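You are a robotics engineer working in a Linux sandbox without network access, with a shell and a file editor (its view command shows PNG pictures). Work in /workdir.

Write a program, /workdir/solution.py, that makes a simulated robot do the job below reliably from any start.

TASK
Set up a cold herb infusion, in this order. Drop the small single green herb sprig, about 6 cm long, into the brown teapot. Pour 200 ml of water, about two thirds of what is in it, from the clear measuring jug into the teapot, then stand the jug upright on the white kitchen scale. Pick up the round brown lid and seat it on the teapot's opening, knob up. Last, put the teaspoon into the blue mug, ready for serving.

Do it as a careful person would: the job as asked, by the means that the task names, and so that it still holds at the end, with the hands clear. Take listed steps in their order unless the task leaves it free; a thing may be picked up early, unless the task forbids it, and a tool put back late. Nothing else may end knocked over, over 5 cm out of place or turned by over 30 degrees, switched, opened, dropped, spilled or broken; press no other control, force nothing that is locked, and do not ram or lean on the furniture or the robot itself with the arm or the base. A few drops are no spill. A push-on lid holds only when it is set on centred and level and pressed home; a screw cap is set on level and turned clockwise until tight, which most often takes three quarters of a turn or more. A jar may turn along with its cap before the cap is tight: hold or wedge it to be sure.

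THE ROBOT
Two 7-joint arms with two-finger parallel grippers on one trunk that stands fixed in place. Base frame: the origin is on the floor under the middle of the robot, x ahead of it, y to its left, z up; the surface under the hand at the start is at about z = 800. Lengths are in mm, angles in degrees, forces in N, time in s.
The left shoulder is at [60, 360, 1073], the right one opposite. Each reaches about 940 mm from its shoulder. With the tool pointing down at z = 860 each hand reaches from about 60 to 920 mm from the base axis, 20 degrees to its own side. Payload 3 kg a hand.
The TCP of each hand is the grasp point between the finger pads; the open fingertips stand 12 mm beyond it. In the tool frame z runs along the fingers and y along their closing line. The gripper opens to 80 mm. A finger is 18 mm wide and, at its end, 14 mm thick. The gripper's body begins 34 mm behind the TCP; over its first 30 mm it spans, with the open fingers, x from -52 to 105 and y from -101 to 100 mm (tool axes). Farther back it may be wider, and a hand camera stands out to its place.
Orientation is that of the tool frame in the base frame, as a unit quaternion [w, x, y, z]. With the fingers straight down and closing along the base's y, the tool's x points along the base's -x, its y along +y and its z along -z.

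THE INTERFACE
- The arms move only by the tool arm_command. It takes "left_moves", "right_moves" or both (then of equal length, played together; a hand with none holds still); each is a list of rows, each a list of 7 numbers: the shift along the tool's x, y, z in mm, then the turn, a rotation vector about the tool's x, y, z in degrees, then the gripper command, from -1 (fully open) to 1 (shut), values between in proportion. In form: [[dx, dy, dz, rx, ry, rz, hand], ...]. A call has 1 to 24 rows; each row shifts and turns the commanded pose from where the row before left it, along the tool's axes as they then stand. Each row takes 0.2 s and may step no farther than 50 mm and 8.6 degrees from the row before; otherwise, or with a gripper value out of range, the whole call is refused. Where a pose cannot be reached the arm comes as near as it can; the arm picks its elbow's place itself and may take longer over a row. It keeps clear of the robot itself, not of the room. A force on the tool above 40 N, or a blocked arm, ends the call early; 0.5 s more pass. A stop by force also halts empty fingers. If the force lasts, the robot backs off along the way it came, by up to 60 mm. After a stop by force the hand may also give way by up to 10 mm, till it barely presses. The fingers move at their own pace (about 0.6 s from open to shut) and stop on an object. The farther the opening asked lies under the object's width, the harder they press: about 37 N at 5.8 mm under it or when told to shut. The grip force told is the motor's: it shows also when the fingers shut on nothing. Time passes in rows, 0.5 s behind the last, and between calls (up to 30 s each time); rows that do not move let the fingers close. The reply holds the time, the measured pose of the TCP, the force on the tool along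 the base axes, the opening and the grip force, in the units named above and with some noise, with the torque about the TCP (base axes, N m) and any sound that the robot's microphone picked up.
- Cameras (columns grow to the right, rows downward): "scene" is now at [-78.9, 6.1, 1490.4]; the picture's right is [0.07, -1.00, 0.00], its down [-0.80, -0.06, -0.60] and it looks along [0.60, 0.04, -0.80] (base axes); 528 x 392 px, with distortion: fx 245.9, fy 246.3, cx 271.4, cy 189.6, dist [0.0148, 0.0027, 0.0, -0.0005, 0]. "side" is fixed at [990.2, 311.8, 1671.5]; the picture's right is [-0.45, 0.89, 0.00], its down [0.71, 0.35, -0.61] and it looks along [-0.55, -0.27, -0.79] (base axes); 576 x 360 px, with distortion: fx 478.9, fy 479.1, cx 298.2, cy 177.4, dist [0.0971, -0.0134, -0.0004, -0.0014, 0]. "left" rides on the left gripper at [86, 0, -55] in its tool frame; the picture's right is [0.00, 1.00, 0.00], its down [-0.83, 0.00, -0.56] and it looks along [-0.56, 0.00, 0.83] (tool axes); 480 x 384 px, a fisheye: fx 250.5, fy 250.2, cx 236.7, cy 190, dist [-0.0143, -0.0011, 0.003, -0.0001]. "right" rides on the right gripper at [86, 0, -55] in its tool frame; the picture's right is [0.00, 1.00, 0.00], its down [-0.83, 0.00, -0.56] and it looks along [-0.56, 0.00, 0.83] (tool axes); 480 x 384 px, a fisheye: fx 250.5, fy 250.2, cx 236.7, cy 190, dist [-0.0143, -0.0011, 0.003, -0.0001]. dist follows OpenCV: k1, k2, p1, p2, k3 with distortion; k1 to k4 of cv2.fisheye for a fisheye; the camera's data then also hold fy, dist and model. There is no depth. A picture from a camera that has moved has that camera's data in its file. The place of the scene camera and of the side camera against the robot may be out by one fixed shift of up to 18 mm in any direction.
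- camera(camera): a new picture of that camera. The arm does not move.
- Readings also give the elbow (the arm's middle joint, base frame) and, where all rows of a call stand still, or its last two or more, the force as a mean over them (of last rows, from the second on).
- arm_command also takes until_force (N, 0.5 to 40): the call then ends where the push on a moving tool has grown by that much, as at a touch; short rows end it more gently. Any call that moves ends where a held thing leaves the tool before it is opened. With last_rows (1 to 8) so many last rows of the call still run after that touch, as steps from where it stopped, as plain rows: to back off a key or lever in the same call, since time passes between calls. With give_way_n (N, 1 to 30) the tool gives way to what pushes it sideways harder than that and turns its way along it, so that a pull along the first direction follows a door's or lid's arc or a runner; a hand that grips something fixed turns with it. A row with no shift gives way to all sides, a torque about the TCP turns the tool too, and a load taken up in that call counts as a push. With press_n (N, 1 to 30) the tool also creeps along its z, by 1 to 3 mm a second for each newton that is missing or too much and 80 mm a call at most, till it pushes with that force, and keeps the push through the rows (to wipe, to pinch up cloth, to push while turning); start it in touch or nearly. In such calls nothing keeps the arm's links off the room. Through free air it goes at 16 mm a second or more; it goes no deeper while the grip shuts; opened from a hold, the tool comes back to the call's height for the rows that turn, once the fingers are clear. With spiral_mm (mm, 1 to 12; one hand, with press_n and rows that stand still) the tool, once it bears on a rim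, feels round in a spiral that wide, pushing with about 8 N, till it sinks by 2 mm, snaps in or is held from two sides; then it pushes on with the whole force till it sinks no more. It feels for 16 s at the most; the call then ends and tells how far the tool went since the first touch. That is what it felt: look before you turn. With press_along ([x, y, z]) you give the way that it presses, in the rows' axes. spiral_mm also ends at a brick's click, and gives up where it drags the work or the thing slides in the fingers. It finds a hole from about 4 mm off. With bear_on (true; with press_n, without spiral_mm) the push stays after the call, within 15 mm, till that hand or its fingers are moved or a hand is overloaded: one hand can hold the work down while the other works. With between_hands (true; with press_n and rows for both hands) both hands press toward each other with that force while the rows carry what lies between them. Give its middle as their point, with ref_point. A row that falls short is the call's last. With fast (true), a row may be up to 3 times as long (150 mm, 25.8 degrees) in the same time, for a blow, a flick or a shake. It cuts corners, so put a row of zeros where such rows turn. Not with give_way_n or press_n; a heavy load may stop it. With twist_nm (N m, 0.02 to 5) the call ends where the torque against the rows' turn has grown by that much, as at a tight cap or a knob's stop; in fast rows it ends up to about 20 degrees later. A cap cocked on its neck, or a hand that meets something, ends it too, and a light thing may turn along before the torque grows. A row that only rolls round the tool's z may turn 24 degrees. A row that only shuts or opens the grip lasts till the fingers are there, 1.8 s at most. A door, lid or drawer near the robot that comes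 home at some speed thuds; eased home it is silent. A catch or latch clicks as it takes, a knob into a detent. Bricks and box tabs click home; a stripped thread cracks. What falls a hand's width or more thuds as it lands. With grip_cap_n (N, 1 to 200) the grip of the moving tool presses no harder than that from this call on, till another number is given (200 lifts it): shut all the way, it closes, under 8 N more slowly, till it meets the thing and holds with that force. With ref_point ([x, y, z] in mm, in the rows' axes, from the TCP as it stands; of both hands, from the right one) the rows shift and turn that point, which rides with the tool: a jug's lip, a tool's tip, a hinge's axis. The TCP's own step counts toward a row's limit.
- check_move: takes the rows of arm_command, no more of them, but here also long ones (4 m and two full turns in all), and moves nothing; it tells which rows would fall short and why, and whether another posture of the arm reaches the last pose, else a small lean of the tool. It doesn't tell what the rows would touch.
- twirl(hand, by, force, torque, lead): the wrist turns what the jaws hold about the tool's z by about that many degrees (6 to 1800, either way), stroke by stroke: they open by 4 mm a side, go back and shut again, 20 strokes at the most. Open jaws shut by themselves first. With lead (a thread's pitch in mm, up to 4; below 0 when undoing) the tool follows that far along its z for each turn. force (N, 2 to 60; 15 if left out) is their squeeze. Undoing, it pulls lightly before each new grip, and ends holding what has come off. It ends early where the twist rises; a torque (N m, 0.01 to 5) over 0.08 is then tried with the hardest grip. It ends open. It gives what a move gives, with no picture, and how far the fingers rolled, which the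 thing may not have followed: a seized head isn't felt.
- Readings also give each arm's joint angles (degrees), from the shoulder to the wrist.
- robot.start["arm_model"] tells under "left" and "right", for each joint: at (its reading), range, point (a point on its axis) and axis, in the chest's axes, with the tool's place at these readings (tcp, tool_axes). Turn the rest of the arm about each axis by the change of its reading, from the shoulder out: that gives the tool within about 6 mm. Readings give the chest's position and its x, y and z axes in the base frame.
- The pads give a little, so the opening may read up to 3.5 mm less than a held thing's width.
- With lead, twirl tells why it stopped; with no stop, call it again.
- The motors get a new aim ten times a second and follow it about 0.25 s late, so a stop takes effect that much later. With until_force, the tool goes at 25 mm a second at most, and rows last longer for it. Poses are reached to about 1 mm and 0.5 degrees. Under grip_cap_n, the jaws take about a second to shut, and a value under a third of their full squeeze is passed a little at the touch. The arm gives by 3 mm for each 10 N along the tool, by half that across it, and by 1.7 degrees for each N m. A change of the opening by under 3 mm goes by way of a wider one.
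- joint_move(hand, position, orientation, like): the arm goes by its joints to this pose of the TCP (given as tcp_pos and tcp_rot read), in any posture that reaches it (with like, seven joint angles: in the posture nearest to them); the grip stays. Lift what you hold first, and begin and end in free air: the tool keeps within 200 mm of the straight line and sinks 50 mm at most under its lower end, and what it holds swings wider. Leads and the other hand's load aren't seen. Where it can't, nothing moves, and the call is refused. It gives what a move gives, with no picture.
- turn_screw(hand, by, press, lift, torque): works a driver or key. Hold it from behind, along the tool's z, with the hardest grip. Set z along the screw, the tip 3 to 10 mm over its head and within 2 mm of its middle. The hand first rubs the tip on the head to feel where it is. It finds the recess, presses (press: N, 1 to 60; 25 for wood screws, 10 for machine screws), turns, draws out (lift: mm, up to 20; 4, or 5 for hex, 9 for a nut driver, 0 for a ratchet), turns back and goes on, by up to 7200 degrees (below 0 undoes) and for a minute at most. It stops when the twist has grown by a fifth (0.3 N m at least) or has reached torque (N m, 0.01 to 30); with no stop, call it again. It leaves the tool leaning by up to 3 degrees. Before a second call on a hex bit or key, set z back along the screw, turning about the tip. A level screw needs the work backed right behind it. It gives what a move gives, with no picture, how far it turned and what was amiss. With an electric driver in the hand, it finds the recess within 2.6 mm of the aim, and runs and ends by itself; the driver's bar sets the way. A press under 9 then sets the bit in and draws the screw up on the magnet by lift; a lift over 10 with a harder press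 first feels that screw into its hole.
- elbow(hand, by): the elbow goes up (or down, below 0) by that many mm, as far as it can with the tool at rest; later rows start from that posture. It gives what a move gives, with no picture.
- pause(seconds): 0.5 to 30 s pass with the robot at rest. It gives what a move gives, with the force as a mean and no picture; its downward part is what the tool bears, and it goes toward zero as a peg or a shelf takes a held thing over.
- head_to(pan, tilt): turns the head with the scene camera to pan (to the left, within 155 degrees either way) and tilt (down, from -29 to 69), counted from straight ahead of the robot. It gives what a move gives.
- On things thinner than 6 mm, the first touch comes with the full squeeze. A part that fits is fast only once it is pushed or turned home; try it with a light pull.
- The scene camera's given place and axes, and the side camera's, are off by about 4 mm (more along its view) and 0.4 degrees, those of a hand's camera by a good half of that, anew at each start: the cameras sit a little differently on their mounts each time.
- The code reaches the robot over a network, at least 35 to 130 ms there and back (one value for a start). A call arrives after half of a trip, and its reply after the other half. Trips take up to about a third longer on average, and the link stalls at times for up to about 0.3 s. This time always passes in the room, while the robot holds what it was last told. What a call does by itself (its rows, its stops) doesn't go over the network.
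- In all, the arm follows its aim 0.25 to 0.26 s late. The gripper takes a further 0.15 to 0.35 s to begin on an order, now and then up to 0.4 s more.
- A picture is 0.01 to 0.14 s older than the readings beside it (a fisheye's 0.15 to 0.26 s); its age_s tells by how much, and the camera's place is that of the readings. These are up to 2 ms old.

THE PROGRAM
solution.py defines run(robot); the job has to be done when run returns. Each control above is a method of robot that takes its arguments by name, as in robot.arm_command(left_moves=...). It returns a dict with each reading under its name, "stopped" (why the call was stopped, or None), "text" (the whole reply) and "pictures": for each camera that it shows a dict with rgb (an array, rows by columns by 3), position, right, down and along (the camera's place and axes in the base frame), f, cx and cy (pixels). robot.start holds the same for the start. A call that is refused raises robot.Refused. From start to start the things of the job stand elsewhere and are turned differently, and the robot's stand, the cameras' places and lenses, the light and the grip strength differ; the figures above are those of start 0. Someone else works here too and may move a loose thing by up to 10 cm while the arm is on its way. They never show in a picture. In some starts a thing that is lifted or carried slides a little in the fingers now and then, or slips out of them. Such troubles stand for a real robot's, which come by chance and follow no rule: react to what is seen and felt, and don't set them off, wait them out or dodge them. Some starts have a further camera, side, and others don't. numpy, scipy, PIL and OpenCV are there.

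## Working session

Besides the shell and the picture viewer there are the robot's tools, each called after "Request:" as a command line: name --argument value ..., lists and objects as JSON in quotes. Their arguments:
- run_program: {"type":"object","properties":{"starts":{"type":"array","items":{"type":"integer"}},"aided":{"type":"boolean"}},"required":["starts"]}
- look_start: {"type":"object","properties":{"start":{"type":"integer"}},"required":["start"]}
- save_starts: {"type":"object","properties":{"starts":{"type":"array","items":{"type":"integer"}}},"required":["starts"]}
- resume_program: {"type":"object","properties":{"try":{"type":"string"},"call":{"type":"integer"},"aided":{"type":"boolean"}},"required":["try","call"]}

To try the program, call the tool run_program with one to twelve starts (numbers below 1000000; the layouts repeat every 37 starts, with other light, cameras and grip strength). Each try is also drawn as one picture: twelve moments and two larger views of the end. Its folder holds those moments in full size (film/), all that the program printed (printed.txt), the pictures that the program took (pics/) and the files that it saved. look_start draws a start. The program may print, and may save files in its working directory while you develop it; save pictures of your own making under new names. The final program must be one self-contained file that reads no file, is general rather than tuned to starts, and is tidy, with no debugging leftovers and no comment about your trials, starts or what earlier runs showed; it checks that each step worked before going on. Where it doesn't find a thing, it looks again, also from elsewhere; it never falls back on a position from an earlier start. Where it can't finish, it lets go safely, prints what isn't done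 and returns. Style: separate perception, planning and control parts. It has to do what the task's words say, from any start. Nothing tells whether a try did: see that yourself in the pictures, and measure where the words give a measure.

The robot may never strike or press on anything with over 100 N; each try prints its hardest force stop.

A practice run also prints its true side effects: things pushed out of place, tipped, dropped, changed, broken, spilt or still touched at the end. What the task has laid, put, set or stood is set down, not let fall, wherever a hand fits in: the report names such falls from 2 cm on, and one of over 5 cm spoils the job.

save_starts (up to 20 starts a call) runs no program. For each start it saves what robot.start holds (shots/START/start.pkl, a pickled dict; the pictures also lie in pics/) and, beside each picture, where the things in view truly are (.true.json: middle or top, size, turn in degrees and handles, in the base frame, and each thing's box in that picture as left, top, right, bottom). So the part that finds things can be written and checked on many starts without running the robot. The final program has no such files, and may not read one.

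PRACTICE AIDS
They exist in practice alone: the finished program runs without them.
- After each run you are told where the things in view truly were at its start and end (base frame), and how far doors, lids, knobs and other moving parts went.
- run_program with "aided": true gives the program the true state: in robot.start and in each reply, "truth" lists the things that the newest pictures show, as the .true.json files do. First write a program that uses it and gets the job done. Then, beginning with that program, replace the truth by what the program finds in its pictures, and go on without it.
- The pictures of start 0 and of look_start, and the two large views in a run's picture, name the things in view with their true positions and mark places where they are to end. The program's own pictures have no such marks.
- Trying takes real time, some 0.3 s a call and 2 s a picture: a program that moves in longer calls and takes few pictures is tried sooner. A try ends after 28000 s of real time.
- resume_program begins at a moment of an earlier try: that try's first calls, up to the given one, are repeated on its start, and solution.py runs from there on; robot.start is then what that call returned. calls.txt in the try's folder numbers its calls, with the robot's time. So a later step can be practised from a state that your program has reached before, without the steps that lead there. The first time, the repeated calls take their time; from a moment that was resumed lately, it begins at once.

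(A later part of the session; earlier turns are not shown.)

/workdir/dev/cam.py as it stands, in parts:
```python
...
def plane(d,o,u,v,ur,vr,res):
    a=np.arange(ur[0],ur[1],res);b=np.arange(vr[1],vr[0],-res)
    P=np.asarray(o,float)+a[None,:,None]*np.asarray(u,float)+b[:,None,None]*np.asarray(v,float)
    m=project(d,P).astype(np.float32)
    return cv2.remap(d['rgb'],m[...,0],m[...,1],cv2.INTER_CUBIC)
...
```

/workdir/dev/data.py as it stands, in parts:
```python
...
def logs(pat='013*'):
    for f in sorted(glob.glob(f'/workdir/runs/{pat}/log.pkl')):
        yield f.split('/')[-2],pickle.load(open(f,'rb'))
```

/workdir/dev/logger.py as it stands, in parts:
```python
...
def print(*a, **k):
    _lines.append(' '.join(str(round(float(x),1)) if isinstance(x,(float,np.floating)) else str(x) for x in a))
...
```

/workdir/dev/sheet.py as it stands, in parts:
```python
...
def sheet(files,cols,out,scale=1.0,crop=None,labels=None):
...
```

```bash
cd /workdir/dev; cat src/d_control.py
```

```text
# ======================================================================================
# Control
# ======================================================================================

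SURVEY_SPOTS = ((470, 400), (610, 170))         # where the cameras look down from, each on its own side
SECOND_SPOTS = ((400, 160), (620, 380))
PARKING_SPOT = (380, 640)
ATTEMPTS = 5
GRIP_WIDTHS = {"sprig": (2.0, 50.0), "jug": (2.0, 7.0), "lid": (15.0, 23.0), "spoon": (3.0, 33.0)}


class Setback(Exception):
    """A step did not go as planned, and may be tried again."""


class GiveUp(Exception):
    """The job cannot be finished."""


# What a hand holds, the pose in which it took it up, and the opening that frees it.
Load = namedtuple("Load", "name rest opening")


class Arm:
    """One arm with its gripper and camera. aim is the pose that it was last told to take, and anchor the
    best guess at the robot's own commanded pose, from which the next rows count."""

    def __init__(self, robot, side):
        self.robot, self.side = robot, side
        self.sign = 1 if side == "left" else -1
        self.reading = start = robot.start
        self.chain = Chain(start["arm_model"][side], np.array(start["chest position"]), np.array(start["chest axes"]))
        self.aim = np.zeros(7)
        self.aim = self.anchor = self.measured()
        self.asked_opening = self.opening
        self.load = None
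        self.home = self.survey_pose(SURVEY_SPOTS[0])
        self.home_joints = self.chain.follow(self.joints, subdivide(np.array([[self.aim, self.home]]), 30, 10))[2][0]

    @property
    def joints(self):
        return np.array(self.reading[self.side + "_joint angles"])

    @property
    def opening(self):
        return self.reading[self.side + "_grip_width"]

    def measured(self):
        w, x, y, z = self.reading[self.side + "_tcp_rot"]
        axes = Rotation.from_quat([x, y, z, w]).as_matrix()
        return make_pose(self.reading[self.side + "_tcp_pos"], spin_of(axes, self.aim[3]), axes)

    def survey_pose(self, spot):
        return viewpoint(self, np.array([spot[0], self.sign * spot[1], TABLE_Z]), 440, 4, azimuth=0)

    def play(self, poses, **options):
        """Sends the poses as rows. Returns why the robot stopped early, or None."""
        grip = np.clip(1 - self.asked_opening / 40, -1, 1)
        path = np.vstack([self.anchor, poses])
        for first in range(0, len(poses), 24):
            part = path[first:first + 25]
            axes = tool_axes(part)
            back = axes[:-1].swapaxes(1, 2)
            shifts = (back @ np.diff(part[:, :3], axis=0)[..., None])[..., 0]
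            turns = Rotation.from_matrix(back @ axes[1:]).as_rotvec(degrees=True)
            rows = np.column_stack([shifts, turns, np.full(len(shifts), grip)])
            self.reading = self.robot.arm_command(**{self.side + "_moves": rows.tolist()}, **options)
            self.aim = part[len(part) // 2]
            if self.reading["stopped"] or np.linalg.norm(self.measured()[:3] - part[-1, :3]) > 8:
                self.aim = self.anchor = self.measured()
                return self.reading["stopped"] or "fell short of its pose"
        self.aim = path[-1]
        self.anchor = (self.aim + self.measured()) / 2
        return None

    def path(self, keys, step, turn_step):
        return subdivide(np.array([self.anchor, *keys]), step, turn_step)

    def check_load(self):
        if self.load and self.opening < GRIP_WIDTHS[self.load.name][0]:
            name, self.load = self.load.name, None
            raise Setback(f"the {name} slipped out of the hand")

    def move(self, *keys, step=40.0, turn_step=8.0, **options):
        """Goes through the key poses, and checks that it got there with what it holds."""
        stopped = self.play(self.path(keys, step, turn_step), **options)
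        self.check_load()
        if stopped:
            raise Setback(f"the {self.side} arm {stopped}")

    def lower(self, pose):
        """A slow move that gives up at any touch."""
        self.move(pose, step=5, until_force=6)

    def touch(self, pose, force=4.0, step=2.0):
        """Creeps towards the pose until the hand feels a touch. Tells whether it did."""
        stopped = self.play(self.path([pose], step, 2), until_force=force)
        self.check_load()
        return stopped is not None

    def preset(self, opening):
        """Lets the fingers go to this opening during the next move."""
        self.asked_opening = opening

    def grasp(self, name):
        """Shuts the fingers, and checks that they hold something of the right width."""
        load = Load(name, self.aim, self.asked_opening)
        self.preset(0)
        self.play([self.anchor] * 3)
        width, (least, most) = self.opening, GRIP_WIDTHS[name]
        if not least <= width <= most:
            self.release(load.opening)
            raise Setback(f"the fingers missed the {name}: they shut to {width} mm")
        self.load = load

    def release(self, opening):
        self.load = None
        self.preset(opening)
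        self.play([self.anchor] * 3)

    def wait(self, seconds):
        self.reading = self.robot.pause(seconds=seconds)
        self.check_load()

    def rise(self, z=TRAVEL_Z, step=25.0):
        if self.aim[2] < z:
            self.move(at_height(self.aim, z), step=step)

    def go_home(self):
        """Up out of the way and back to the first posture, which also clears any drift of the elbow."""
        if np.allclose(self.aim, self.home):
            return
        if self.aim[2] < TRAVEL_Z + 110:
            self.play(self.path([at_height(self.aim, TRAVEL_Z + 110)], 30, 8))
        x, y, z, w = Rotation.from_matrix(tool_axes(self.home)).as_quat()
        try:
            self.reading = self.robot.joint_move(hand=self.side, position=self.home[:3].tolist(),
                                                 orientation=[w, x, y, z], like=self.home_joints.tolist())
            self.aim = self.anchor = self.home
        except self.robot.Refused:
            self.move(self.home)

    def picture(self):
        return Picture(self.robot.camera(camera=self.side)["pictures"][self.side], self.measured(), self.opening)


class Job:
    def __init__(self, robot):
        self.left, self.right = self.arms = Arm(robot, "left"), Arm(robot, "right")
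        self.things = {}        # what stands free on the table, by name
        self.clutter = None
        self.settled = set()    # what needs no more looking for
        self.poured = False

    # ---- Looking ---------------------------------------------------------------------

    def survey(self, *needed):
        """Finds the things and the clutter from above; looks from elsewhere if one is missing."""
        pictures = []
        known = {name: thing for name, thing in self.things.items() if name in self.settled}
        for spots in (SURVEY_SPOTS, SECOND_SPOTS):
            for arm in self.arms:
                arm.go_home()
            for arm in self.arms:
                for spot in spots:
                    arm.move(arm.survey_pose(spot))
                    pictures.append(arm.picture())
                arm.move(arm.home)
            self.things = {**known, **find_things(pictures, [name for name in BULK if name not in self.settled])}
            self.clutter = Clutter(pictures, self.things)
            missing = [name for name in needed if name not in self.things]
            if not missing:
                return
        raise GiveUp("cannot find the " + " or the ".join(missing))

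    def look(self, arm, name):
        """Measures a thing from where the hand is now. Returns how far it was from where it was thought."""
        seen = measure(name, arm.picture(), self.things[name])
        if seen is None:
            raise Setback(f"the {name} is no longer where it was")
        moved, self.things[name] = seen.distance_to(self.things[name]), seen
        if moved > 10:
            print("  moved", name, moved)
        return moved

    def follow(self, arm, name, lookout, **pace):
        """Goes to the lookout pose for a thing and measures it, again if it was not where expected."""
        for _ in range(4):
            arm.move(lookout(self.things[name]), **pace)
            if self.look(arm, name) < 10:
                return self.things[name]
        raise Setback(f"the {name} does not stay in one place")

    def obstacles(self, *without):
        return Obstacles(self.things, self.clutter, without)

    # ---- Picking up and putting back -------------------------------------------------

    def pick(self, name, planner, arms):
        """Grasps a thing that lies on the table, looking again at each stage on the way to it."""
        def plan(candidates):
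            grasp = planner(candidates, self.obstacles(name), self.things[name])
            if grasp is None or grasp.clearance < 0:
                raise Setback(f"there is no room to grasp the {name}")
            grasp.arm.preset(grasp.opening)
            return grasp

        grasp = plan(arms)
        arm = grasp.arm
        self.follow(arm, name, lambda thing: viewpoint(arm, thing.point((0, 0, 0)), 290,
                                                       azimuth=np.clip(grasp.pose[3], -200, 200)))
        pose, planned_for = plan([arm]).pose, self.things[name]
        arm.move(at_height(pose, TRAVEL_Z + 20), at_height(pose, TRAVEL_Z - 20))
        arm.lower(shifted(pose, 60 * Z))
        if self.look(arm, name) > 10:
            raise Setback(f"the {name} has been moved")
        thing = self.things[name]
        pose = shifted(pose, thing.point((0, 0, 0)) - planned_for.point((0, 0, 0)))
        arm.lower(shifted(pose, 10 * Z))
        if arm.touch(pose, force=3, step=1):
            arm.move(shifted(arm.aim, 0.6 * Z))
        arm.picture()
        arm.grasp(name)
        print(name, "width", arm.opening)
        del self.things[name]
        return arm, thing

    @staticmethod
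    def put_back(arm):
        """Sets what the hand holds down where it was taken from."""
        rest, opening = arm.load.rest, arm.load.opening
        high = max(arm.aim[2], rest[2] + 45)
        if np.hypot(*(arm.aim - rest)[:2]) > 15:
            high = max(high, rest[2] + CARRY_Z - TABLE_Z + 35)
        arm.move(at_height(arm.aim, high), at_height(rest, high), shifted(rest, 45 * Z), step=18, turn_step=4)
        arm.touch(rest, force=3, step=3)
        arm.release(opening)

    def recover(self):
        """Frees the hands and takes them out of the way."""
        for arm in self.arms:
            try:
                if arm.load:
                    self.put_back(arm)
            except Setback as why:
                print(f"While putting a thing back: {why}.")
                if arm.load:
                    arm.touch(at_height(arm.aim, arm.load.rest[2]), force=3, step=4)
                    arm.release(arm.load.opening)
            arm.go_home()

    def over_pot(self, arm, low_z):
        """Carries what the hand holds to the teapot and measures its mouth. Returns the hand's spin."""
        spin = plan_pot_approach(arm, self.obstacles("teapot"), self.things["teapot"], low_z)
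        if spin is None:
            raise Setback("the teapot is out of reach")
        self.follow(arm, "teapot", lambda pot: pot_lookout(pot, spin), step=30)
        return spin

    # ---- The sprig -------------------------------------------------------------------

    def drop_sprig(self):
        self.survey("sprig", "teapot")
        arm, _ = self.pick("sprig", plan_sprig_grasp, self.arms)
        arm.rise(TRAVEL_Z + 15)
        release_z = TABLE_Z + POT_HEIGHT - 2
        spin = self.over_pot(arm, release_z)
        pot = self.things["teapot"]
        arm.move(make_pose((pot.x, pot.y, release_z + 40), spin), step=25)
        arm.picture()
        print("sprig touch", arm.touch(make_pose((pot.x, pot.y, release_z), spin), step=5))
        arm.release(40)
        arm.move(shifted(arm.aim, 35 * Z), step=12)
        arm.preset(70)
        arm.rise()
        arm.move(pot_lookout(pot, spin))
        arm.picture()
        self.settled.add("sprig")

    # ---- The water -------------------------------------------------------------------

    def take_jug(self):
        arm = self.left
        arm.preset(PINCH_OPENING)
        self.follow(arm, "jug", lambda jug: viewpoint(arm, jug.point((0, 0, 100)), 255))
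        plan = plan_pour(arm, self.obstacles("jug"), self.things["jug"], self.things["teapot"])
        if plan is None or plan.clearance < 0:
            raise Setback("there is no way to pour from where the jug stands")
        print("pour plan", plan.hold.side, plan.hold.facing, np.round(plan[1:]))
        grasp = plan.hold.upright(self.things["jug"].point((0, 0, 0)), plan.grasp_yaw)
        arm.move(at_height(grasp, TRAVEL_Z + 60), shifted(grasp, 60 * Z))
        if self.look(arm, "jug") > 10:
            raise Setback("the jug has been moved")
        jug = self.things["jug"]
        grasp = plan.hold.upright(jug.point((0, 0, 0)), plan.grasp_yaw + wrap(jug.yaw - plan.grasp_yaw))
        arm.move(shifted(grasp, 55 * Z))
        arm.move(grasp, step=4, until_force=4)
        self.look(arm, "jug")
        arm.grasp("jug")
        print("jug width", arm.opening, arm.reading["left_grip_force"])
        arm.picture()
        del self.things["jug"]
        arm.move(shifted(arm.aim, (CARRY_Z - jug.z) * Z), step=12)
        arm.picture()
        return plan

    def pour(self, hold, yaw):
        arm = self.left
        pot = self.follow(arm, "teapot", lambda pot: hold.pouring(pot, yaw, 0), step=18, turn_step=6)
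        self.right.picture()
        tilts = (20, 40, 52, 55, 65, FINAL_TILT)
        path = [hold.pouring(pot, yaw, tilt) for tilt in (0, *tilts)]
        try:
            arm.move(*path[1:4], step=15, turn_step=3)
            arm.move(*path[4:], turn_step=0.5)
            arm.wait(4)
            print("tilt", hold.tilt(arm.measured()), arm.opening)
            arm.picture()
            self.poured = True
        finally:
            tilt = hold.tilt(arm.aim)
            arm.move(*[pose for pose in path[::-1] if hold.tilt(pose) < tilt + 0.1], step=15, turn_step=3)

    def stand_jug(self, hold):
        arm = self.left

        def foot(scale):
            return scale.point((22, 0, SCALE_HEIGHT))

        scale = self.things["scale"]
        yaw = plan_jug_stand(arm, self.obstacles("scale"), hold, foot(scale), scale.yaw + 180)
        if yaw is None:
            raise Setback("the scale is out of reach")
        scale = self.follow(arm, "scale", lambda scale: hold.upright(np.r_[foot(scale)[:2], CARRY_Z], yaw), step=18, turn_step=6)
        stand = hold.upright(foot(scale), yaw)
        arm.move(shifted(stand, 40 * Z), step=15)
        if not arm.touch(shifted(stand, -6 * Z), step=2.5):
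            raise Setback("the jug met no scale")
        print("stand", arm.aim[2] - stand[2])
        arm.release(PINCH_OPENING)
        arm.move(shifted(arm.aim, -50 * tool_axes(arm.aim)[:, 2]), step=15)
        arm.rise(TRAVEL_Z + 40)
        self.things["jug"] = Thing(*foot(scale)[:2], yaw, foot(scale)[2])
        arm.move(viewpoint(arm, scale.point((-84, 0, SCALE_HEIGHT)), 250, azimuth=scale.yaw))
        arm.picture()
        self.settled |= {"jug", "scale"}

    def pour_water(self):
        self.survey("jug", "teapot", "scale")
        self.right.move(self.right.survey_pose(PARKING_SPOT))
        plan = self.take_jug()
        if not self.poured:
            self.pour(plan.hold, plan.pour_yaw)
        self.stand_jug(plan.hold)

    # ---- The lid ---------------------------------------------------------------------

    def seat_lid(self):
        self.survey("lid", "teapot")
        arm, lid = self.pick("lid", plan_lid_grasp, self.arms)
        seat_z = arm.aim[2] - lid.z + TABLE_Z + LID_SEAT_HEIGHT
        arm.move(shifted(arm.aim, 60 * Z), step=12)
        arm.picture()
        arm.rise(TRAVEL_Z + 15)
        spin = self.over_pot(arm, seat_z)
        pot = self.things["teapot"]
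        arm.move(make_pose((pot.x, pot.y, seat_z + 30), spin), step=25)
        arm.picture()
        print("lid touch", arm.touch(make_pose((pot.x, pot.y, seat_z - 10), spin), force=6), arm.aim[2] - seat_z, arm.opening)
        arm.release(44)
        arm.rise()
        arm.move(pot_lookout(pot, spin))
        arm.picture()
        self.settled |= {"lid", "teapot"}

    # ---- The spoon -------------------------------------------------------------------

    def take_spoon(self, planner):
        arm, spoon = self.pick("spoon", planner, [self.right])
        back = turn(Z, -spoon.yaw)
        hold = back @ (arm.measured()[:3] - spoon.point((0, 0, 0))), back @ tool_axes(arm.aim)
        arm.move(shifted(arm.aim, 130 * Z), step=15)
        return arm, spoon_in_hand(arm.picture(), hold)

    def shift_spoon(self):
        """Lays the spoon in a free place, turned so that the serving grasp has room."""
        arm, hold = self.take_spoon(plan_shifting_grasp)
        arm.rise()
        rest = plan_spoon_rest(arm, self.obstacles(), *hold, (440, 660, -380, -60))
        if rest is None:
            raise Setback("there is no free place for the spoon")
        arm.move(at_height(rest, TRAVEL_Z))
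        arm.lower(shifted(rest, 10 * Z))
        arm.touch(rest, force=3)
        arm.release(44)
        axes = tool_axes(rest) @ hold[1].T
        self.things["spoon"] = Thing(*(rest[:3] - axes @ hold[0])[:2], np.degrees(np.arctan2(axes[1, 0], axes[0, 0])))
        arm.go_home()

    def serve_spoon(self):
        self.survey("spoon", "mug")
        grasp = plan_serving_grasp([self.right], self.obstacles("spoon"), self.things["spoon"])
        if grasp is None or grasp.clearance < 9:
            print("shifting the spoon")
            self.shift_spoon()
        arm, hold = self.take_spoon(plan_serving_grasp)
        arm.rise(TRAVEL_Z + 50)
        stand = plan_spoon_stand(arm, self.obstacles("mug"), self.things["mug"], *hold)
        if stand is None:
            raise Setback("the mug is out of reach")
        azimuth, lean, spin = stand
        mug = self.follow(arm, "mug", lambda mug: shifted(spoon_in_mug(mug, azimuth, lean, *hold, spin), (MUG_HEIGHT + 50) * Z), step=25)
        low = spoon_in_mug(mug, azimuth, lean, *hold, spin)
        arm.move(shifted(low, (MUG_HEIGHT + 10) * Z), step=15)
        arm.picture()
        arm.lower(shifted(low, 25 * Z))
        print("spoon touch", arm.touch(low, force=2.5), arm.aim[2] - low[2], np.round(stand))
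        arm.release(15)
        arm.move(shifted(arm.aim, -45 * tool_axes(arm.aim)[:, 2]), step=8)
        arm.rise(TRAVEL_Z + 40)
        arm.move(viewpoint(arm, mug.point((0, 0, MUG_HEIGHT)), 260, azimuth=spin))
        arm.picture()
        self.settled.add("spoon")

    # ---- The whole job ---------------------------------------------------------------

    def attempt(self, step):
        for _ in range(ATTEMPTS):
            try:
                return step()
            except Setback as why:
                reason = str(why)
                print(f"Setback: {reason}.")
                self.recover()
        raise GiveUp(reason)


def run(robot):
    job = Job(robot)
    steps = [("the sprig is not in the teapot", job.drop_sprig),
             ("the water is not poured, with the jug stood on the scale", job.pour_water),
             ("the lid is not on the teapot", job.seat_lid),
             ("the teaspoon is not in the mug", job.serve_spoon)]
    try:
        while steps:
            job.attempt(steps[0][1])
            steps.pop(0)
    except GiveUp as why:
        print(f"Stopping: {why}. Not done: " + "; ".join(undone for undone, _ in steps) + ".")
    job.recover()
```

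```bash
cd /workdir/dev; cat aided_stub.py logger.py data.py cam.py sheet.py common.py tr.py; ls ../runs; nproc; free -g
```

```text
FINAL_TILT=73.6
class Picture:
    def __init__(s,d,pose,opening): s.pose=pose
TRUE={}
def _things():
    def th(n,off=0,dy=0,key='centre'):
        x=TRUE[n];p=np.array(x[key][:2])+off*heading(x['yaw']+dy)[:2];return Thing(p[0],p[1],x['yaw']+dy)
    return dict(teapot=th('teapot',3.5),jug=th('measuring jug',-14.5),lid=th('teapot lid'),mug=th('mug',-19),scale=th('kitchen scale pan',-18,90,'top'),sprig=th('marjoram sprig'),spoon=th('teaspoon'))
def find_things(pictures,names): return {k:v for k,v in _things().items() if k in names}
def measure(name,picture,near): return _things()[name]
class Clutter:
    def __init__(s,pictures,things):
        sc=things['scale'];o=np.array([sc.x-510,sc.y-350,0,0])
        s.c=np.array([(794,210,1050,36),(833,122,1051,36),(791,215,951,38),(815,115,956,50),(856,-25,1006,65),(760,370,937,105),(760,-300,846,45),(760,-390,840,40),(580,-520,840,45),(620,-525,840,45)])+o
    def distance(s,P):
        d=np.full(P.shape[:-1],500,np.float32)
        for x,y,top,r in s.c: d=np.minimum(d,np.hypot(np.maximum(np.hypot(P[...,0]-x,P[...,1]-y)-r,0),np.maximum(P[...,2]-top,0)))
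        return d

def spoon_in_hand(picture,hold):
    t=TRUE['teaspoon']; A=turn(Z,t['yaw'])@turn(Y,t['tilt']); print('spoon tilt',t['tilt'])
    o=np.array(t['centre'])-7*A[:,2]
    return A.T@(picture.pose[:3]-o), A.T@tool_axes(picture.pose)

# ---- development only: logs pictures and events
import pickle as _pickle, sys as _sys, builtins as _bi
_run = run
_lines = []
def print(*a, **k):
    _lines.append(' '.join(str(round(float(x),1)) if isinstance(x,(float,np.floating)) else str(x) for x in a))
_NAMES={'marjoram sprig':'sprig','teapot':'teapot','measuring jug':'jug','teapot lid':'lid','teaspoon':'spoon','mug':'mug','kitchen scale pan':'scale'}
class _Spy:
    def __init__(s, robot):
        s._r = robot; s.start = robot.start; s.Refused = robot.Refused; s.log = []; s.last = robot.start; s.n = 0; s.trace=[]
        s._note(robot.start,'start')
    def _note(s, r, name):
        if 'TRUE' not in globals(): globals()['TRUE']={}
        for t in r.get('truth') or []:
            if t['name'] in _NAMES: TRUE[t['name']] = t
        if 'time' in r:
            s.last = r
            s.trace.append((s.n,name,_sys._getframe(2).f_code.co_name,{k:v for k,v in r.items() if k not in('pictures','truth','arm_model','text')},{_NAMES[t['name']]:t for t in r.get('truth') or [] if t['name'] in _NAMES}))
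            for k in r:
                if 'sound' in k or 'hear' in k or 'micro' in k: print('  [%d] %s: %s'%(s.n,k,r[k]))
            if r.get('stopped') and 'as was asked' not in r['stopped']: print('  [%d] %s'%(s.n,r['stopped'][:90]))
    def __getattr__(s, name):
        f = getattr(s._r, name)
        def call(**k):
            s.n += 1
            r = f(**k); s._note(r,name)
            if name == 'camera':
                fr = _sys._getframe(1); tags = []
                while fr and len(tags) < 5:
                    tags.append(fr.f_code.co_name + (':'+fr.f_locals['name'] if isinstance(fr.f_locals.get('name'),str) else '')); fr = fr.f_back
                d = dict(r['pictures'][k['camera']]); d.update(cam=k['camera'], tags=tags, call=s.n, truth={_NAMES[n]:t for n,t in TRUE.items()}, seen=[_NAMES[t['name']] for t in r.get('truth') or [] if t['name'] in _NAMES],
                    read={a:b for a,b in s.last.items() if a not in('pictures','truth','text','arm_model')})
                s.log.append(d)
            return r
        return call
def run(robot):
    spy = _Spy(robot)
    try: _run(spy)
    finally:
        _pickle.dump(spy.log, open('log.pkl','wb')); _pickle.dump(spy.trace, open('trace.pkl','wb'))
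        open('out.txt','w').write('\n'.join(_lines)+'\n')
        _bi.print(' | '.join(l for l in _lines if not l.startswith('#'))[-900:])
import pickle,glob,numpy as np
def logs(pat='013*'):
    for f in sorted(glob.glob(f'/workdir/runs/{pat}/log.pkl')):
        yield f.split('/')[-2],pickle.load(open(f,'rb'))
import numpy as np, cv2
def project(d,P):
    P=np.asarray(P,float); q=P-np.asarray(d['position'])
    x=q@np.asarray(d['right']);y=q@np.asarray(d['down']);z=q@np.asarray(d['along'])
    k=d['dist']
    if d['model']=='fisheye':
        r=np.hypot(x,y)+1e-9; th=np.arctan2(r,z); t2=th*th
        s=th*(1+t2*(k[0]+t2*(k[1]+t2*(k[2]+t2*k[3]))))/r; a=x*s;b=y*s
    else:
        z=np.maximum(z,1e-3);x=x/z;y=y/z;r2=x*x+y*y;g=1+r2*(k[0]+r2*(k[1]+r2*k[4]))
        a=x*g+2*k[2]*x*y+k[3]*(r2+2*x*x);b=y*g+k[2]*(r2+2*y*y)+2*k[3]*x*y
    return np.stack([d['f']*a+d['cx'],d['fy']*b+d['cy']],-1)
def plane(d,o,u,v,ur,vr,res):
    a=np.arange(ur[0],ur[1],res);b=np.arange(vr[1],vr[0],-res)
    P=np.asarray(o,float)+a[None,:,None]*np.asarray(u,float)+b[:,None,None]*np.asarray(v,float)
    m=project(d,P).astype(np.float32)
    return cv2.remap(d['rgb'],m[...,0],m[...,1],cv2.INTER_CUBIC)
def grid(im,ur,vr,res,step=20):
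    im=im.copy()
    for a in range(int(np.ceil(ur[0]/step))*step,int(ur[1]),step):
        x=int((a-ur[0])/res); im[::4,x]=(0,255,255); cv2.putText(im,str(a),(x+2,12),0,0.38,(255,255,0))
    for b in range(int(np.ceil(vr[0]/step))*step,int(vr[1]),step):
        y=min(int((vr[1]-b)/res),im.shape[0]-1); im[y,::4]=(0,255,255); cv2.putText(im,str(b),(2,y-2),0,0.38,(255,255,0))
    return im
def boost(im,g=1.6): return np.clip(im.astype(float)*g,0,255).astype(np.uint8)
import sys
from PIL import Image, ImageDraw
def sheet(files,cols,out,scale=1.0,crop=None,labels=None):
    ims=[Image.open(f).convert('RGB') if isinstance(f,str) else Image.fromarray(f) for f in files]
    if crop: ims=[i.crop(crop) for i in ims]
    ims=[i.resize((int(i.width*scale),int(i.height*scale)),Image.LANCZOS) for i in ims]
    w=max(i.width for i in ims);h=max(i.height for i in ims)
    rows=(len(ims)+cols-1)//cols
    W=Image.new('RGB',(w*cols,h*rows))
    for k,i in enumerate(ims):
        W.paste(i,((k%cols)*w,(k//cols)*h))
        if labels: ImageDraw.Draw(W).text(((k%cols)*w+3,(k//cols)*h+3),str(labels[k]),fill=(255,255,0))
    W.save(out)
import json, pickle, glob, os, numpy as np
def truth(s):
    out={}
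    for f in sorted(glob.glob(f'/workdir/shots/{s}/pics/*.true.json')):
        for t in json.load(open(f))['things']:
            out.setdefault(t['name'],t)
    return out
def start(s):
    return pickle.load(open(f'/workdir/shots/{s}/start.pkl','rb'))
import pickle,sys,numpy as np
run=sys.argv[1]; a=int(sys.argv[2]); b=int(sys.argv[3]); side=sys.argv[4]; names=sys.argv[5:]
for n,m,c,r,t in pickle.load(open(f'/workdir/runs/{run}/trace.pkl','rb')):
    if a<=n<=b:
        print(n,m[:5],c[:10],'t%.1f'%r['time'],np.round(r[side+'_tcp_pos']).astype(int),'F',r[side+'_wrist_force'],'T',r[side+'_torque'],'w',r[side+'_grip_width'],r[side+'_grip_force'],(r.get('stopped') or '')[:40],r.get('heard',''),
          *[(k,np.round(t[k].get('centre',t[k].get('top'))).astype(int).tolist(),round(t[k]['yaw']),t[k].get('tilt','')) for k in names if k in t])
003_start0
004_start0
005_start0
006_start13
006_start50
007_start50
008_start1
008_start17
009_start1
010_start17
011_start21
012_start1
013_start2
013_start3
013_start4
013_start5
013_start6
013_start7
014_start11
014_start12
014_start24
014_start28
014_start29
014_start36
014_start54
014_start9
2
               total        used        free      shared  buff/cache   available
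Mem:               3           0           3           0           0           3
Swap:              0           0           0
```

```bash
cd /workdir/dev; python3 -c "
from data import *
from sheet import *
ims=[];lab=[]
for run,L in logs('014_start2[49]'):
    print(run,[(d['call'],d['cam'][0],d['tags'][1]) for d in L])
    for d in L[:4]: ims.append(d['rgb']);lab.append(run+' '+str(d['call']))
print({k:(v if not hasattr(v,'shape') else v.shape) for k,v in L[0].items() if k not in ('truth','read')})
sheet(ims,4,'v.png',1.0,labels=lab)
"
```

```text
014_start24 [(4, 'l', 'survey'), (6, 'l', 'survey'), (9, 'r', 'survey'), (11, 'r', 'survey'), (14, 'r', 'look:sprig'), (17, 'r', 'look:sprig'), (20, 'r', 'pick:sprig'), (24, 'r', 'look:teapot'), (26, 'r', 'drop_sprig'), (32, 'r', 'drop_sprig'), (36, 'l', 'survey'), (38, 'l', 'survey'), (41, 'r', 'survey'), (43, 'r', 'survey'), (47, 'l', 'look:jug'), (49, 'l', 'look:jug'), (52, 'l', 'look:jug'), (54, 'l', 'take_jug'), (56, 'l', 'take_jug'), (58, 'l', 'look:teapot'), (59, 'r', 'pour'), (64, 'l', 'pour'), (68, 'l', 'look:scale'), (75, 'l', 'stand_jug'), (80, 'l', 'survey'), (82, 'l', 'survey'), (85, 'r', 'survey'), (87, 'r', 'survey'), (90, 'r', 'look:lid'), (93, 'r', 'look:lid'), (97, 'l', 'survey'), (99, 'l', 'survey'), (102, 'r', 'survey'), (104, 'r', 'survey'), (107, 'l', 'look:lid'), (110, 'l', 'look:lid'), (113, 'l', 'pick:lid'), (116, 'l', 'seat_lid'), (119, 'l', 'look:teapot'), (121, 'l', 'seat_lid'), (126, 'l', 'seat_lid'), (130, 'l', 'survey'), (132, 'l', 'survey'), (135, 'r', 'survey'), (137, 'r', 'survey'), (140, 'r', 'look:spoon'), (143, 'r', 'look:spoon'), (146, 'r', 'pick:spoon'), (149, 'r', 'take_spoon'), (157, 'l', 'survey'), (159, 'l', 'survey'), (162, 'r', 'survey'), (164, 'r', 'survey'), (167, 'r', 'look:spoon'),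 (169, 'r', 'look:spoon'), (172, 'r', 'look:spoon'), (175, 'r', 'pick:spoon'), (178, 'r', 'take_spoon'), (188, 'r', 'look:spoon'), (191, 'r', 'look:spoon'), (194, 'r', 'pick:spoon'), (197, 'r', 'take_spoon'), (200, 'r', 'look:mug'), (202, 'r', 'serve_spoon'), (207, 'l', 'survey'), (209, 'l', 'survey'), (212, 'r', 'survey'), (214, 'r', 'survey'), (217, 'r', 'look:spoon'), (219, 'r', 'look:spoon'), (222, 'r', 'look:spoon'), (226, 'r', 'pick:spoon'), (229, 'r', 'take_spoon'), (242, 'l', 'survey'), (244, 'l', 'survey'), (247, 'r', 'survey'), (249, 'r', 'survey'), (252, 'r', 'look:spoon'), (255, 'r', 'look:spoon'), (259, 'r', 'pick:spoon'), (262, 'r', 'take_spoon'), (272, 'r', 'look:spoon'), (275, 'r', 'look:spoon'), (278, 'r', 'pick:spoon'), (281, 'r', 'take_spoon'), (284, 'r', 'look:mug'), (286, 'r', 'serve_spoon'), (293, 'r', 'serve_spoon')]
014_start29 [(4, 'l', 'survey'), (6, 'l', 'survey'), (9, 'r', 'survey'), (11, 'r', 'survey'), (14, 'r', 'look:sprig'), (17, 'r', 'look:sprig'), (21, 'l', 'survey'), (23, 'l', 'survey'), (26, 'r', 'survey'), (28, 'r', 'survey'), (31, 'r', 'look:sprig'), (34, 'r', 'look:sprig'), (37, 'r', 'pick:sprig'), (41, 'r', 'look:teapot'), (43, 'r', 'drop_sprig'), (49, 'r', 'drop_sprig'), (53, 'l', 'survey'), (55, 'l', 'survey'), (58, 'r', 'survey'), (60, 'r', 'survey'), (64, 'l', 'look:jug'), (66, 'l', 'look:jug'), (69, 'l', 'look:jug'), (71, 'l', 'take_jug'), (73, 'l', 'take_jug'), (75, 'l', 'look:teapot'), (76, 'r', 'pour'), (81, 'l', 'pour'), (85, 'l', 'look:scale'), (92, 'l', 'stand_jug'), (97, 'l', 'survey'), (99, 'l', 'survey'), (102, 'r', 'survey'), (104, 'r', 'survey'), (107, 'r', 'look:lid'), (110, 'r', 'look:lid'), (113, 'r', 'pick:lid'), (116, 'r', 'seat_lid'), (119, 'r', 'look:teapot'), (121, 'r', 'seat_lid'), (126, 'r', 'seat_lid'), (130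, 'l', 'survey'), (132, 'l', 'survey'), (135, 'r', 'survey'), (137, 'r', 'survey'), (140, 'r', 'look:spoon'), (144, 'r', 'look:spoon'), (147, 'r', 'pick:spoon'), (150, 'r', 'take_spoon'), (153, 'r', 'look:mug'), (155, 'r', 'serve_spoon'), (162, 'r', 'serve_spoon')]
{'position': (3,), 'right': (3,), 'down': (3,), 'along': (3,), 'f': 250.5, 'cx': 236.7, 'cy': 190.0, 'fy': 250.2, 'dist': (4,), 'model': 'fisheye', 'age_s': 0.217, 'rgb': (384, 480, 3), 'cam': 'left', 'tags': ['picture', 'survey', 'drop_sprig', 'attempt', 'run'], 'call': 4, 'seen': ['sprig', 'teapot', 'jug', 'scale', 'lid', 'spoon', 'mug']}
```

View /workdir/dev/v.png

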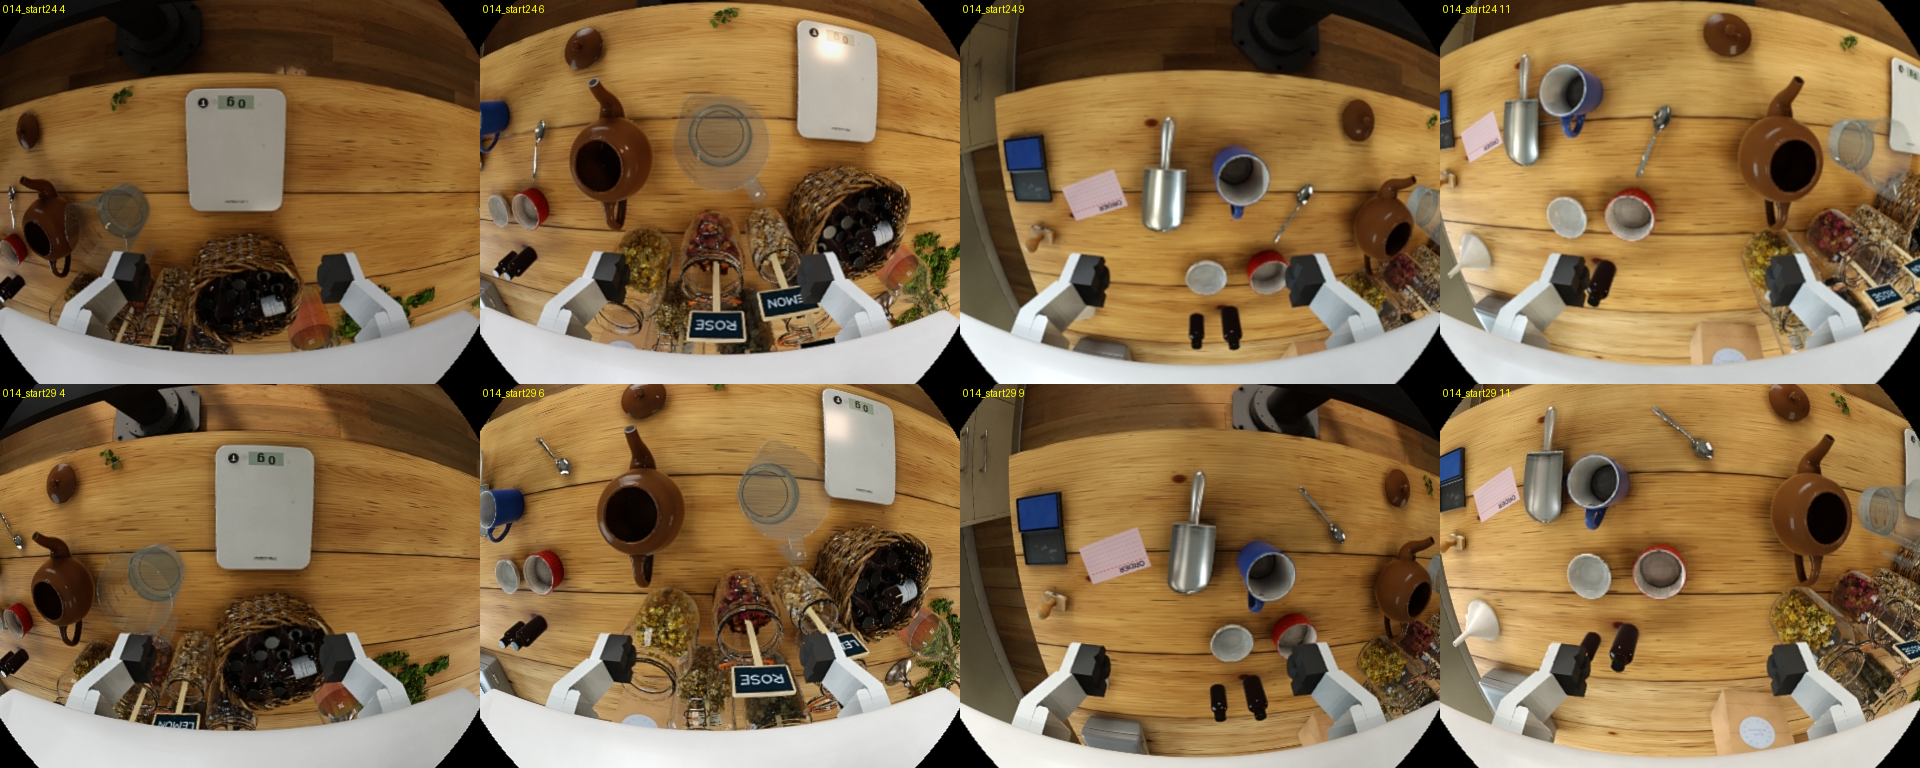

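```bash
cd /workdir/dev; python3 -c "
from data import *
from sheet import *
ims=[];lab=[]
for run,L in logs('01[34]*'):
    S=[d for d in L if d['tags'][1]=='survey']
    if run[4:] in ('start24','start29'): continue
    d=S[1]; ims.append(d['rgb']);lab.append(run+' '+str(d['call']))
sheet(ims,4,'v.png',1.0,labels=lab)
"
```

```text
(no output)
```

View /workdir/dev/v.png

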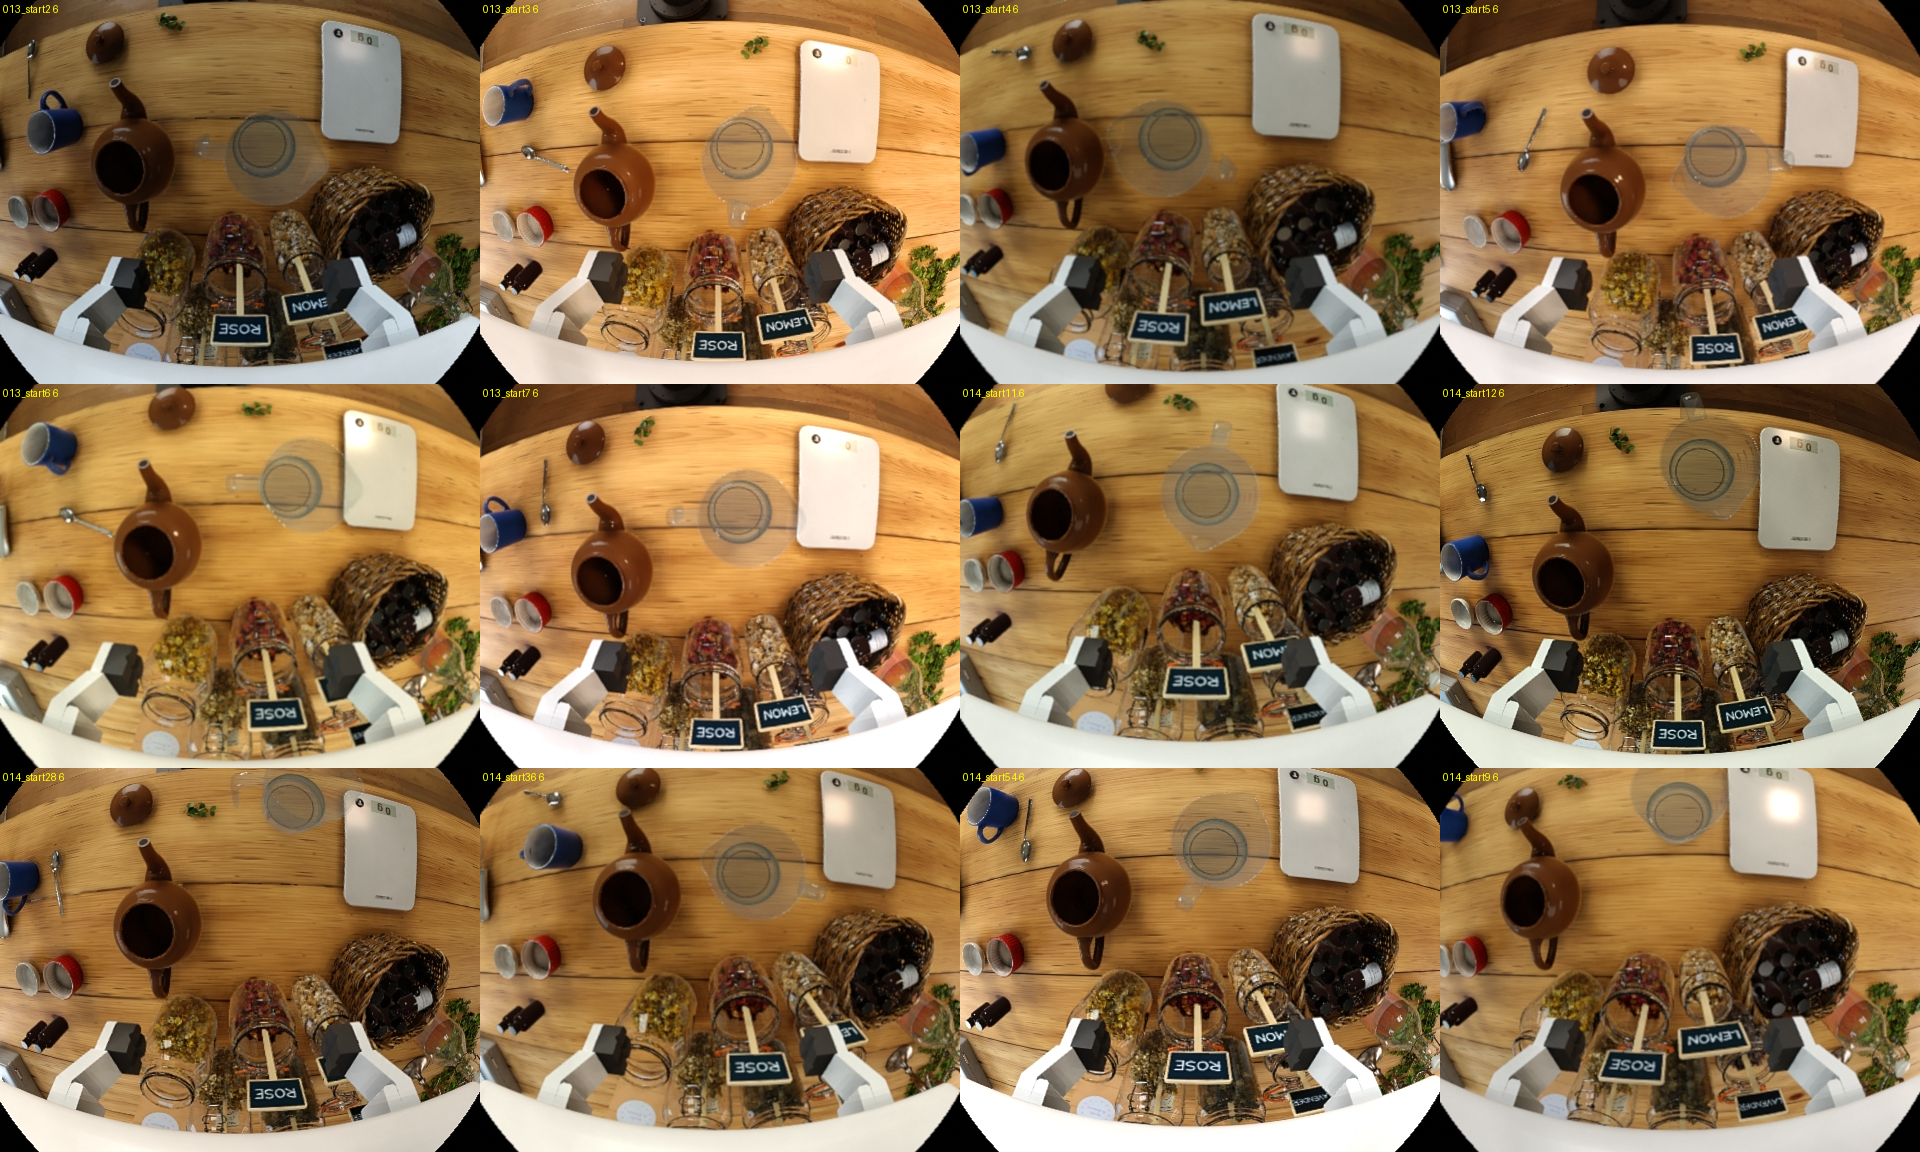

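```bash
cd /workdir/dev; python3 -c "
from data import *
from sheet import *
from cam import *
ims=[];lab=[]
for run,L in logs('01[34]*'):
    for d in L:
        if d['tags'][1]=='stand_jug':
            t=d['truth']['scale']; p=np.array(t['top']); a=np.radians(t['yaw']+90); u=np.array([np.cos(a),np.sin(a),0]); v=np.array([-u[1],u[0],0])
            im=plane(d,p-18*u,-v,u,(-60,60),(-115,-50),0.4); ims.append(im); lab.append(run)
    import re
    print(run,[l for l in open('/workdir/runs/'+run+'/out.txt').read().split('\n') if re.match('tilt|pour plan|jug width|stand',l)])
sheet(ims,5,'v.png',1.0,labels=lab)
"
```

```text
013_start2 ['pour plan -1 1 [ -97. -134.   28.   30.]', 'jug width 3.7 22.2', 'tilt 73.5 3.6', 'stand -0.3']
013_start3 ['pour plan -1 1 [ -8. -98.  22.  30.]', 'jug width 3.8 35.0', 'tilt 73.6 3.8', 'stand 0.2']
013_start4 ['pour plan 1 -1 [  67. -130.   29.   30.]', 'jug width 4.1 35.8', 'tilt 73.2 3.0', 'stand 2.6']
013_start5 ['pour plan 1 -1 [98. 74. 17. 30.]', 'jug width 4.1 26.0', 'tilt 73.3 4.0', 'stand 0.3']
013_start6 ['pour plan 1 1 [-90. -94.  22.  30.]', 'jug width 4.3 30.3', 'tilt 73.3 2.5', 'stand 2.5']
013_start7 ['pour plan -1 1 [-90. -98.  22.  30.]', 'jug width 4.2 38.7', 'tilt 73.3 4.1', 'stand 1.0']
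014_start11 ['pour plan 1 1 [-190. -166.   23.   30.]', 'jug width 3.9 32.9', 'tilt 73.6 3.8', 'stand 2.1']
014_start12 ['pour plan 1 1 [-166. -142.   21.   30.]', 'jug width 3.7 29.1', 'tilt 73.3 2.9', 'stand 1.6']
014_start24 ['pour plan 1 -1 [35. 62. 39. 16.]', 'jug width 4.2 33.4', 'tilt 73.7 4.1', 'stand 0.6']
014_start28 ['pour plan 1 1 [-87. -94.  21.  30.]', 'jug width 4.0 33.2', 'tilt 73.5 4.1', 'stand 1.0']
014_start29 ['pour plan 1 -1 [17. 62. 37.  5.]', 'jug width 3.9 22.8', 'tilt 73.4 3.0', 'stand 26.8']
014_start36 ['pour plan 1 1 [-285. -286.   25.   30.]', 'jug width 4.1 43.1', 'tilt 73.6 4.1', 'stand 0.1']
014_start54 ['pour plan -1 1 [-29. -62.  23.  24.]', 'jug width 4.1 24.8', 'tilt 73.6 4.2', 'stand 0.2']
014_start9 ['pour plan 1 1 [-187. -154.   14.   30.]', 'jug width 4.0 31.4', 'tilt 73.1 3.9', 'stand 0.0']
```

View /workdir/dev/v.png

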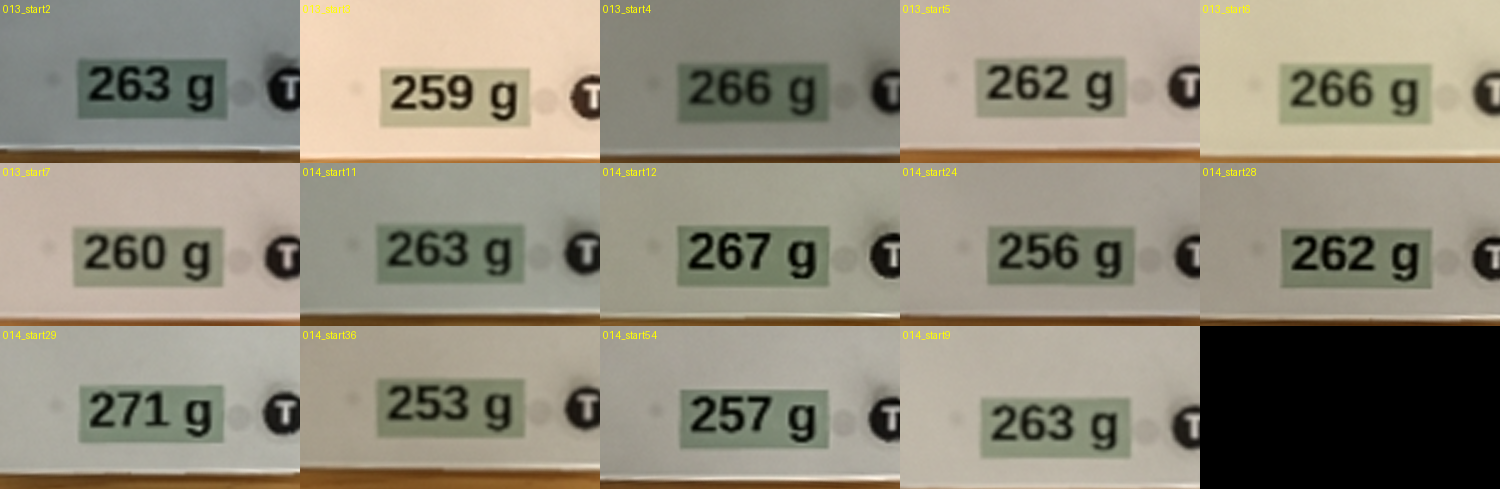

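```bash
cd /workdir/dev; cat > f1.py <<'E'
from data import *
from sheet import *
import cv2
ims=[];lab=[]
for run,L in logs('01[34]*'):
    if run[4:] not in ('start3','start6','start2','start28'): continue
    S=[d for d in L if d['tags'][1]=='survey']
    d=S[1]
    l=np.log(cv2.GaussianBlur(d['rgb'].astype(np.float32),(0,0),0.7)+6)
    f=np.dstack([l.mean(2),l[...,0]-l[...,1],l[...,2]-l[...,1]])
    m=(f[...,1]>0.1)&(f[...,1]<0.55)&(f[...,2]<-0.35)&(f[...,0]>3.8)
    w=np.median(f[m],0); print(run,w)
    f-=w
    ims.append(d['rgb'])
    for k,g in enumerate((110,500,220)): ims.append(np.uint8(np.clip(128+g*f[...,k],0,255)))
sheet(ims,4,'v.png',1.0,crop=(0,0,480,330))
E
python3 f1.py
```

```text
013_start2 [ 4.401084   0.2924149 -0.5761566]
013_start3 [ 4.901369    0.32695866 -0.5951023 ]
013_start6 [ 4.8442225   0.28923082 -0.6645651 ]
014_start28 [ 4.609604   0.3379712 -0.6553073]
```

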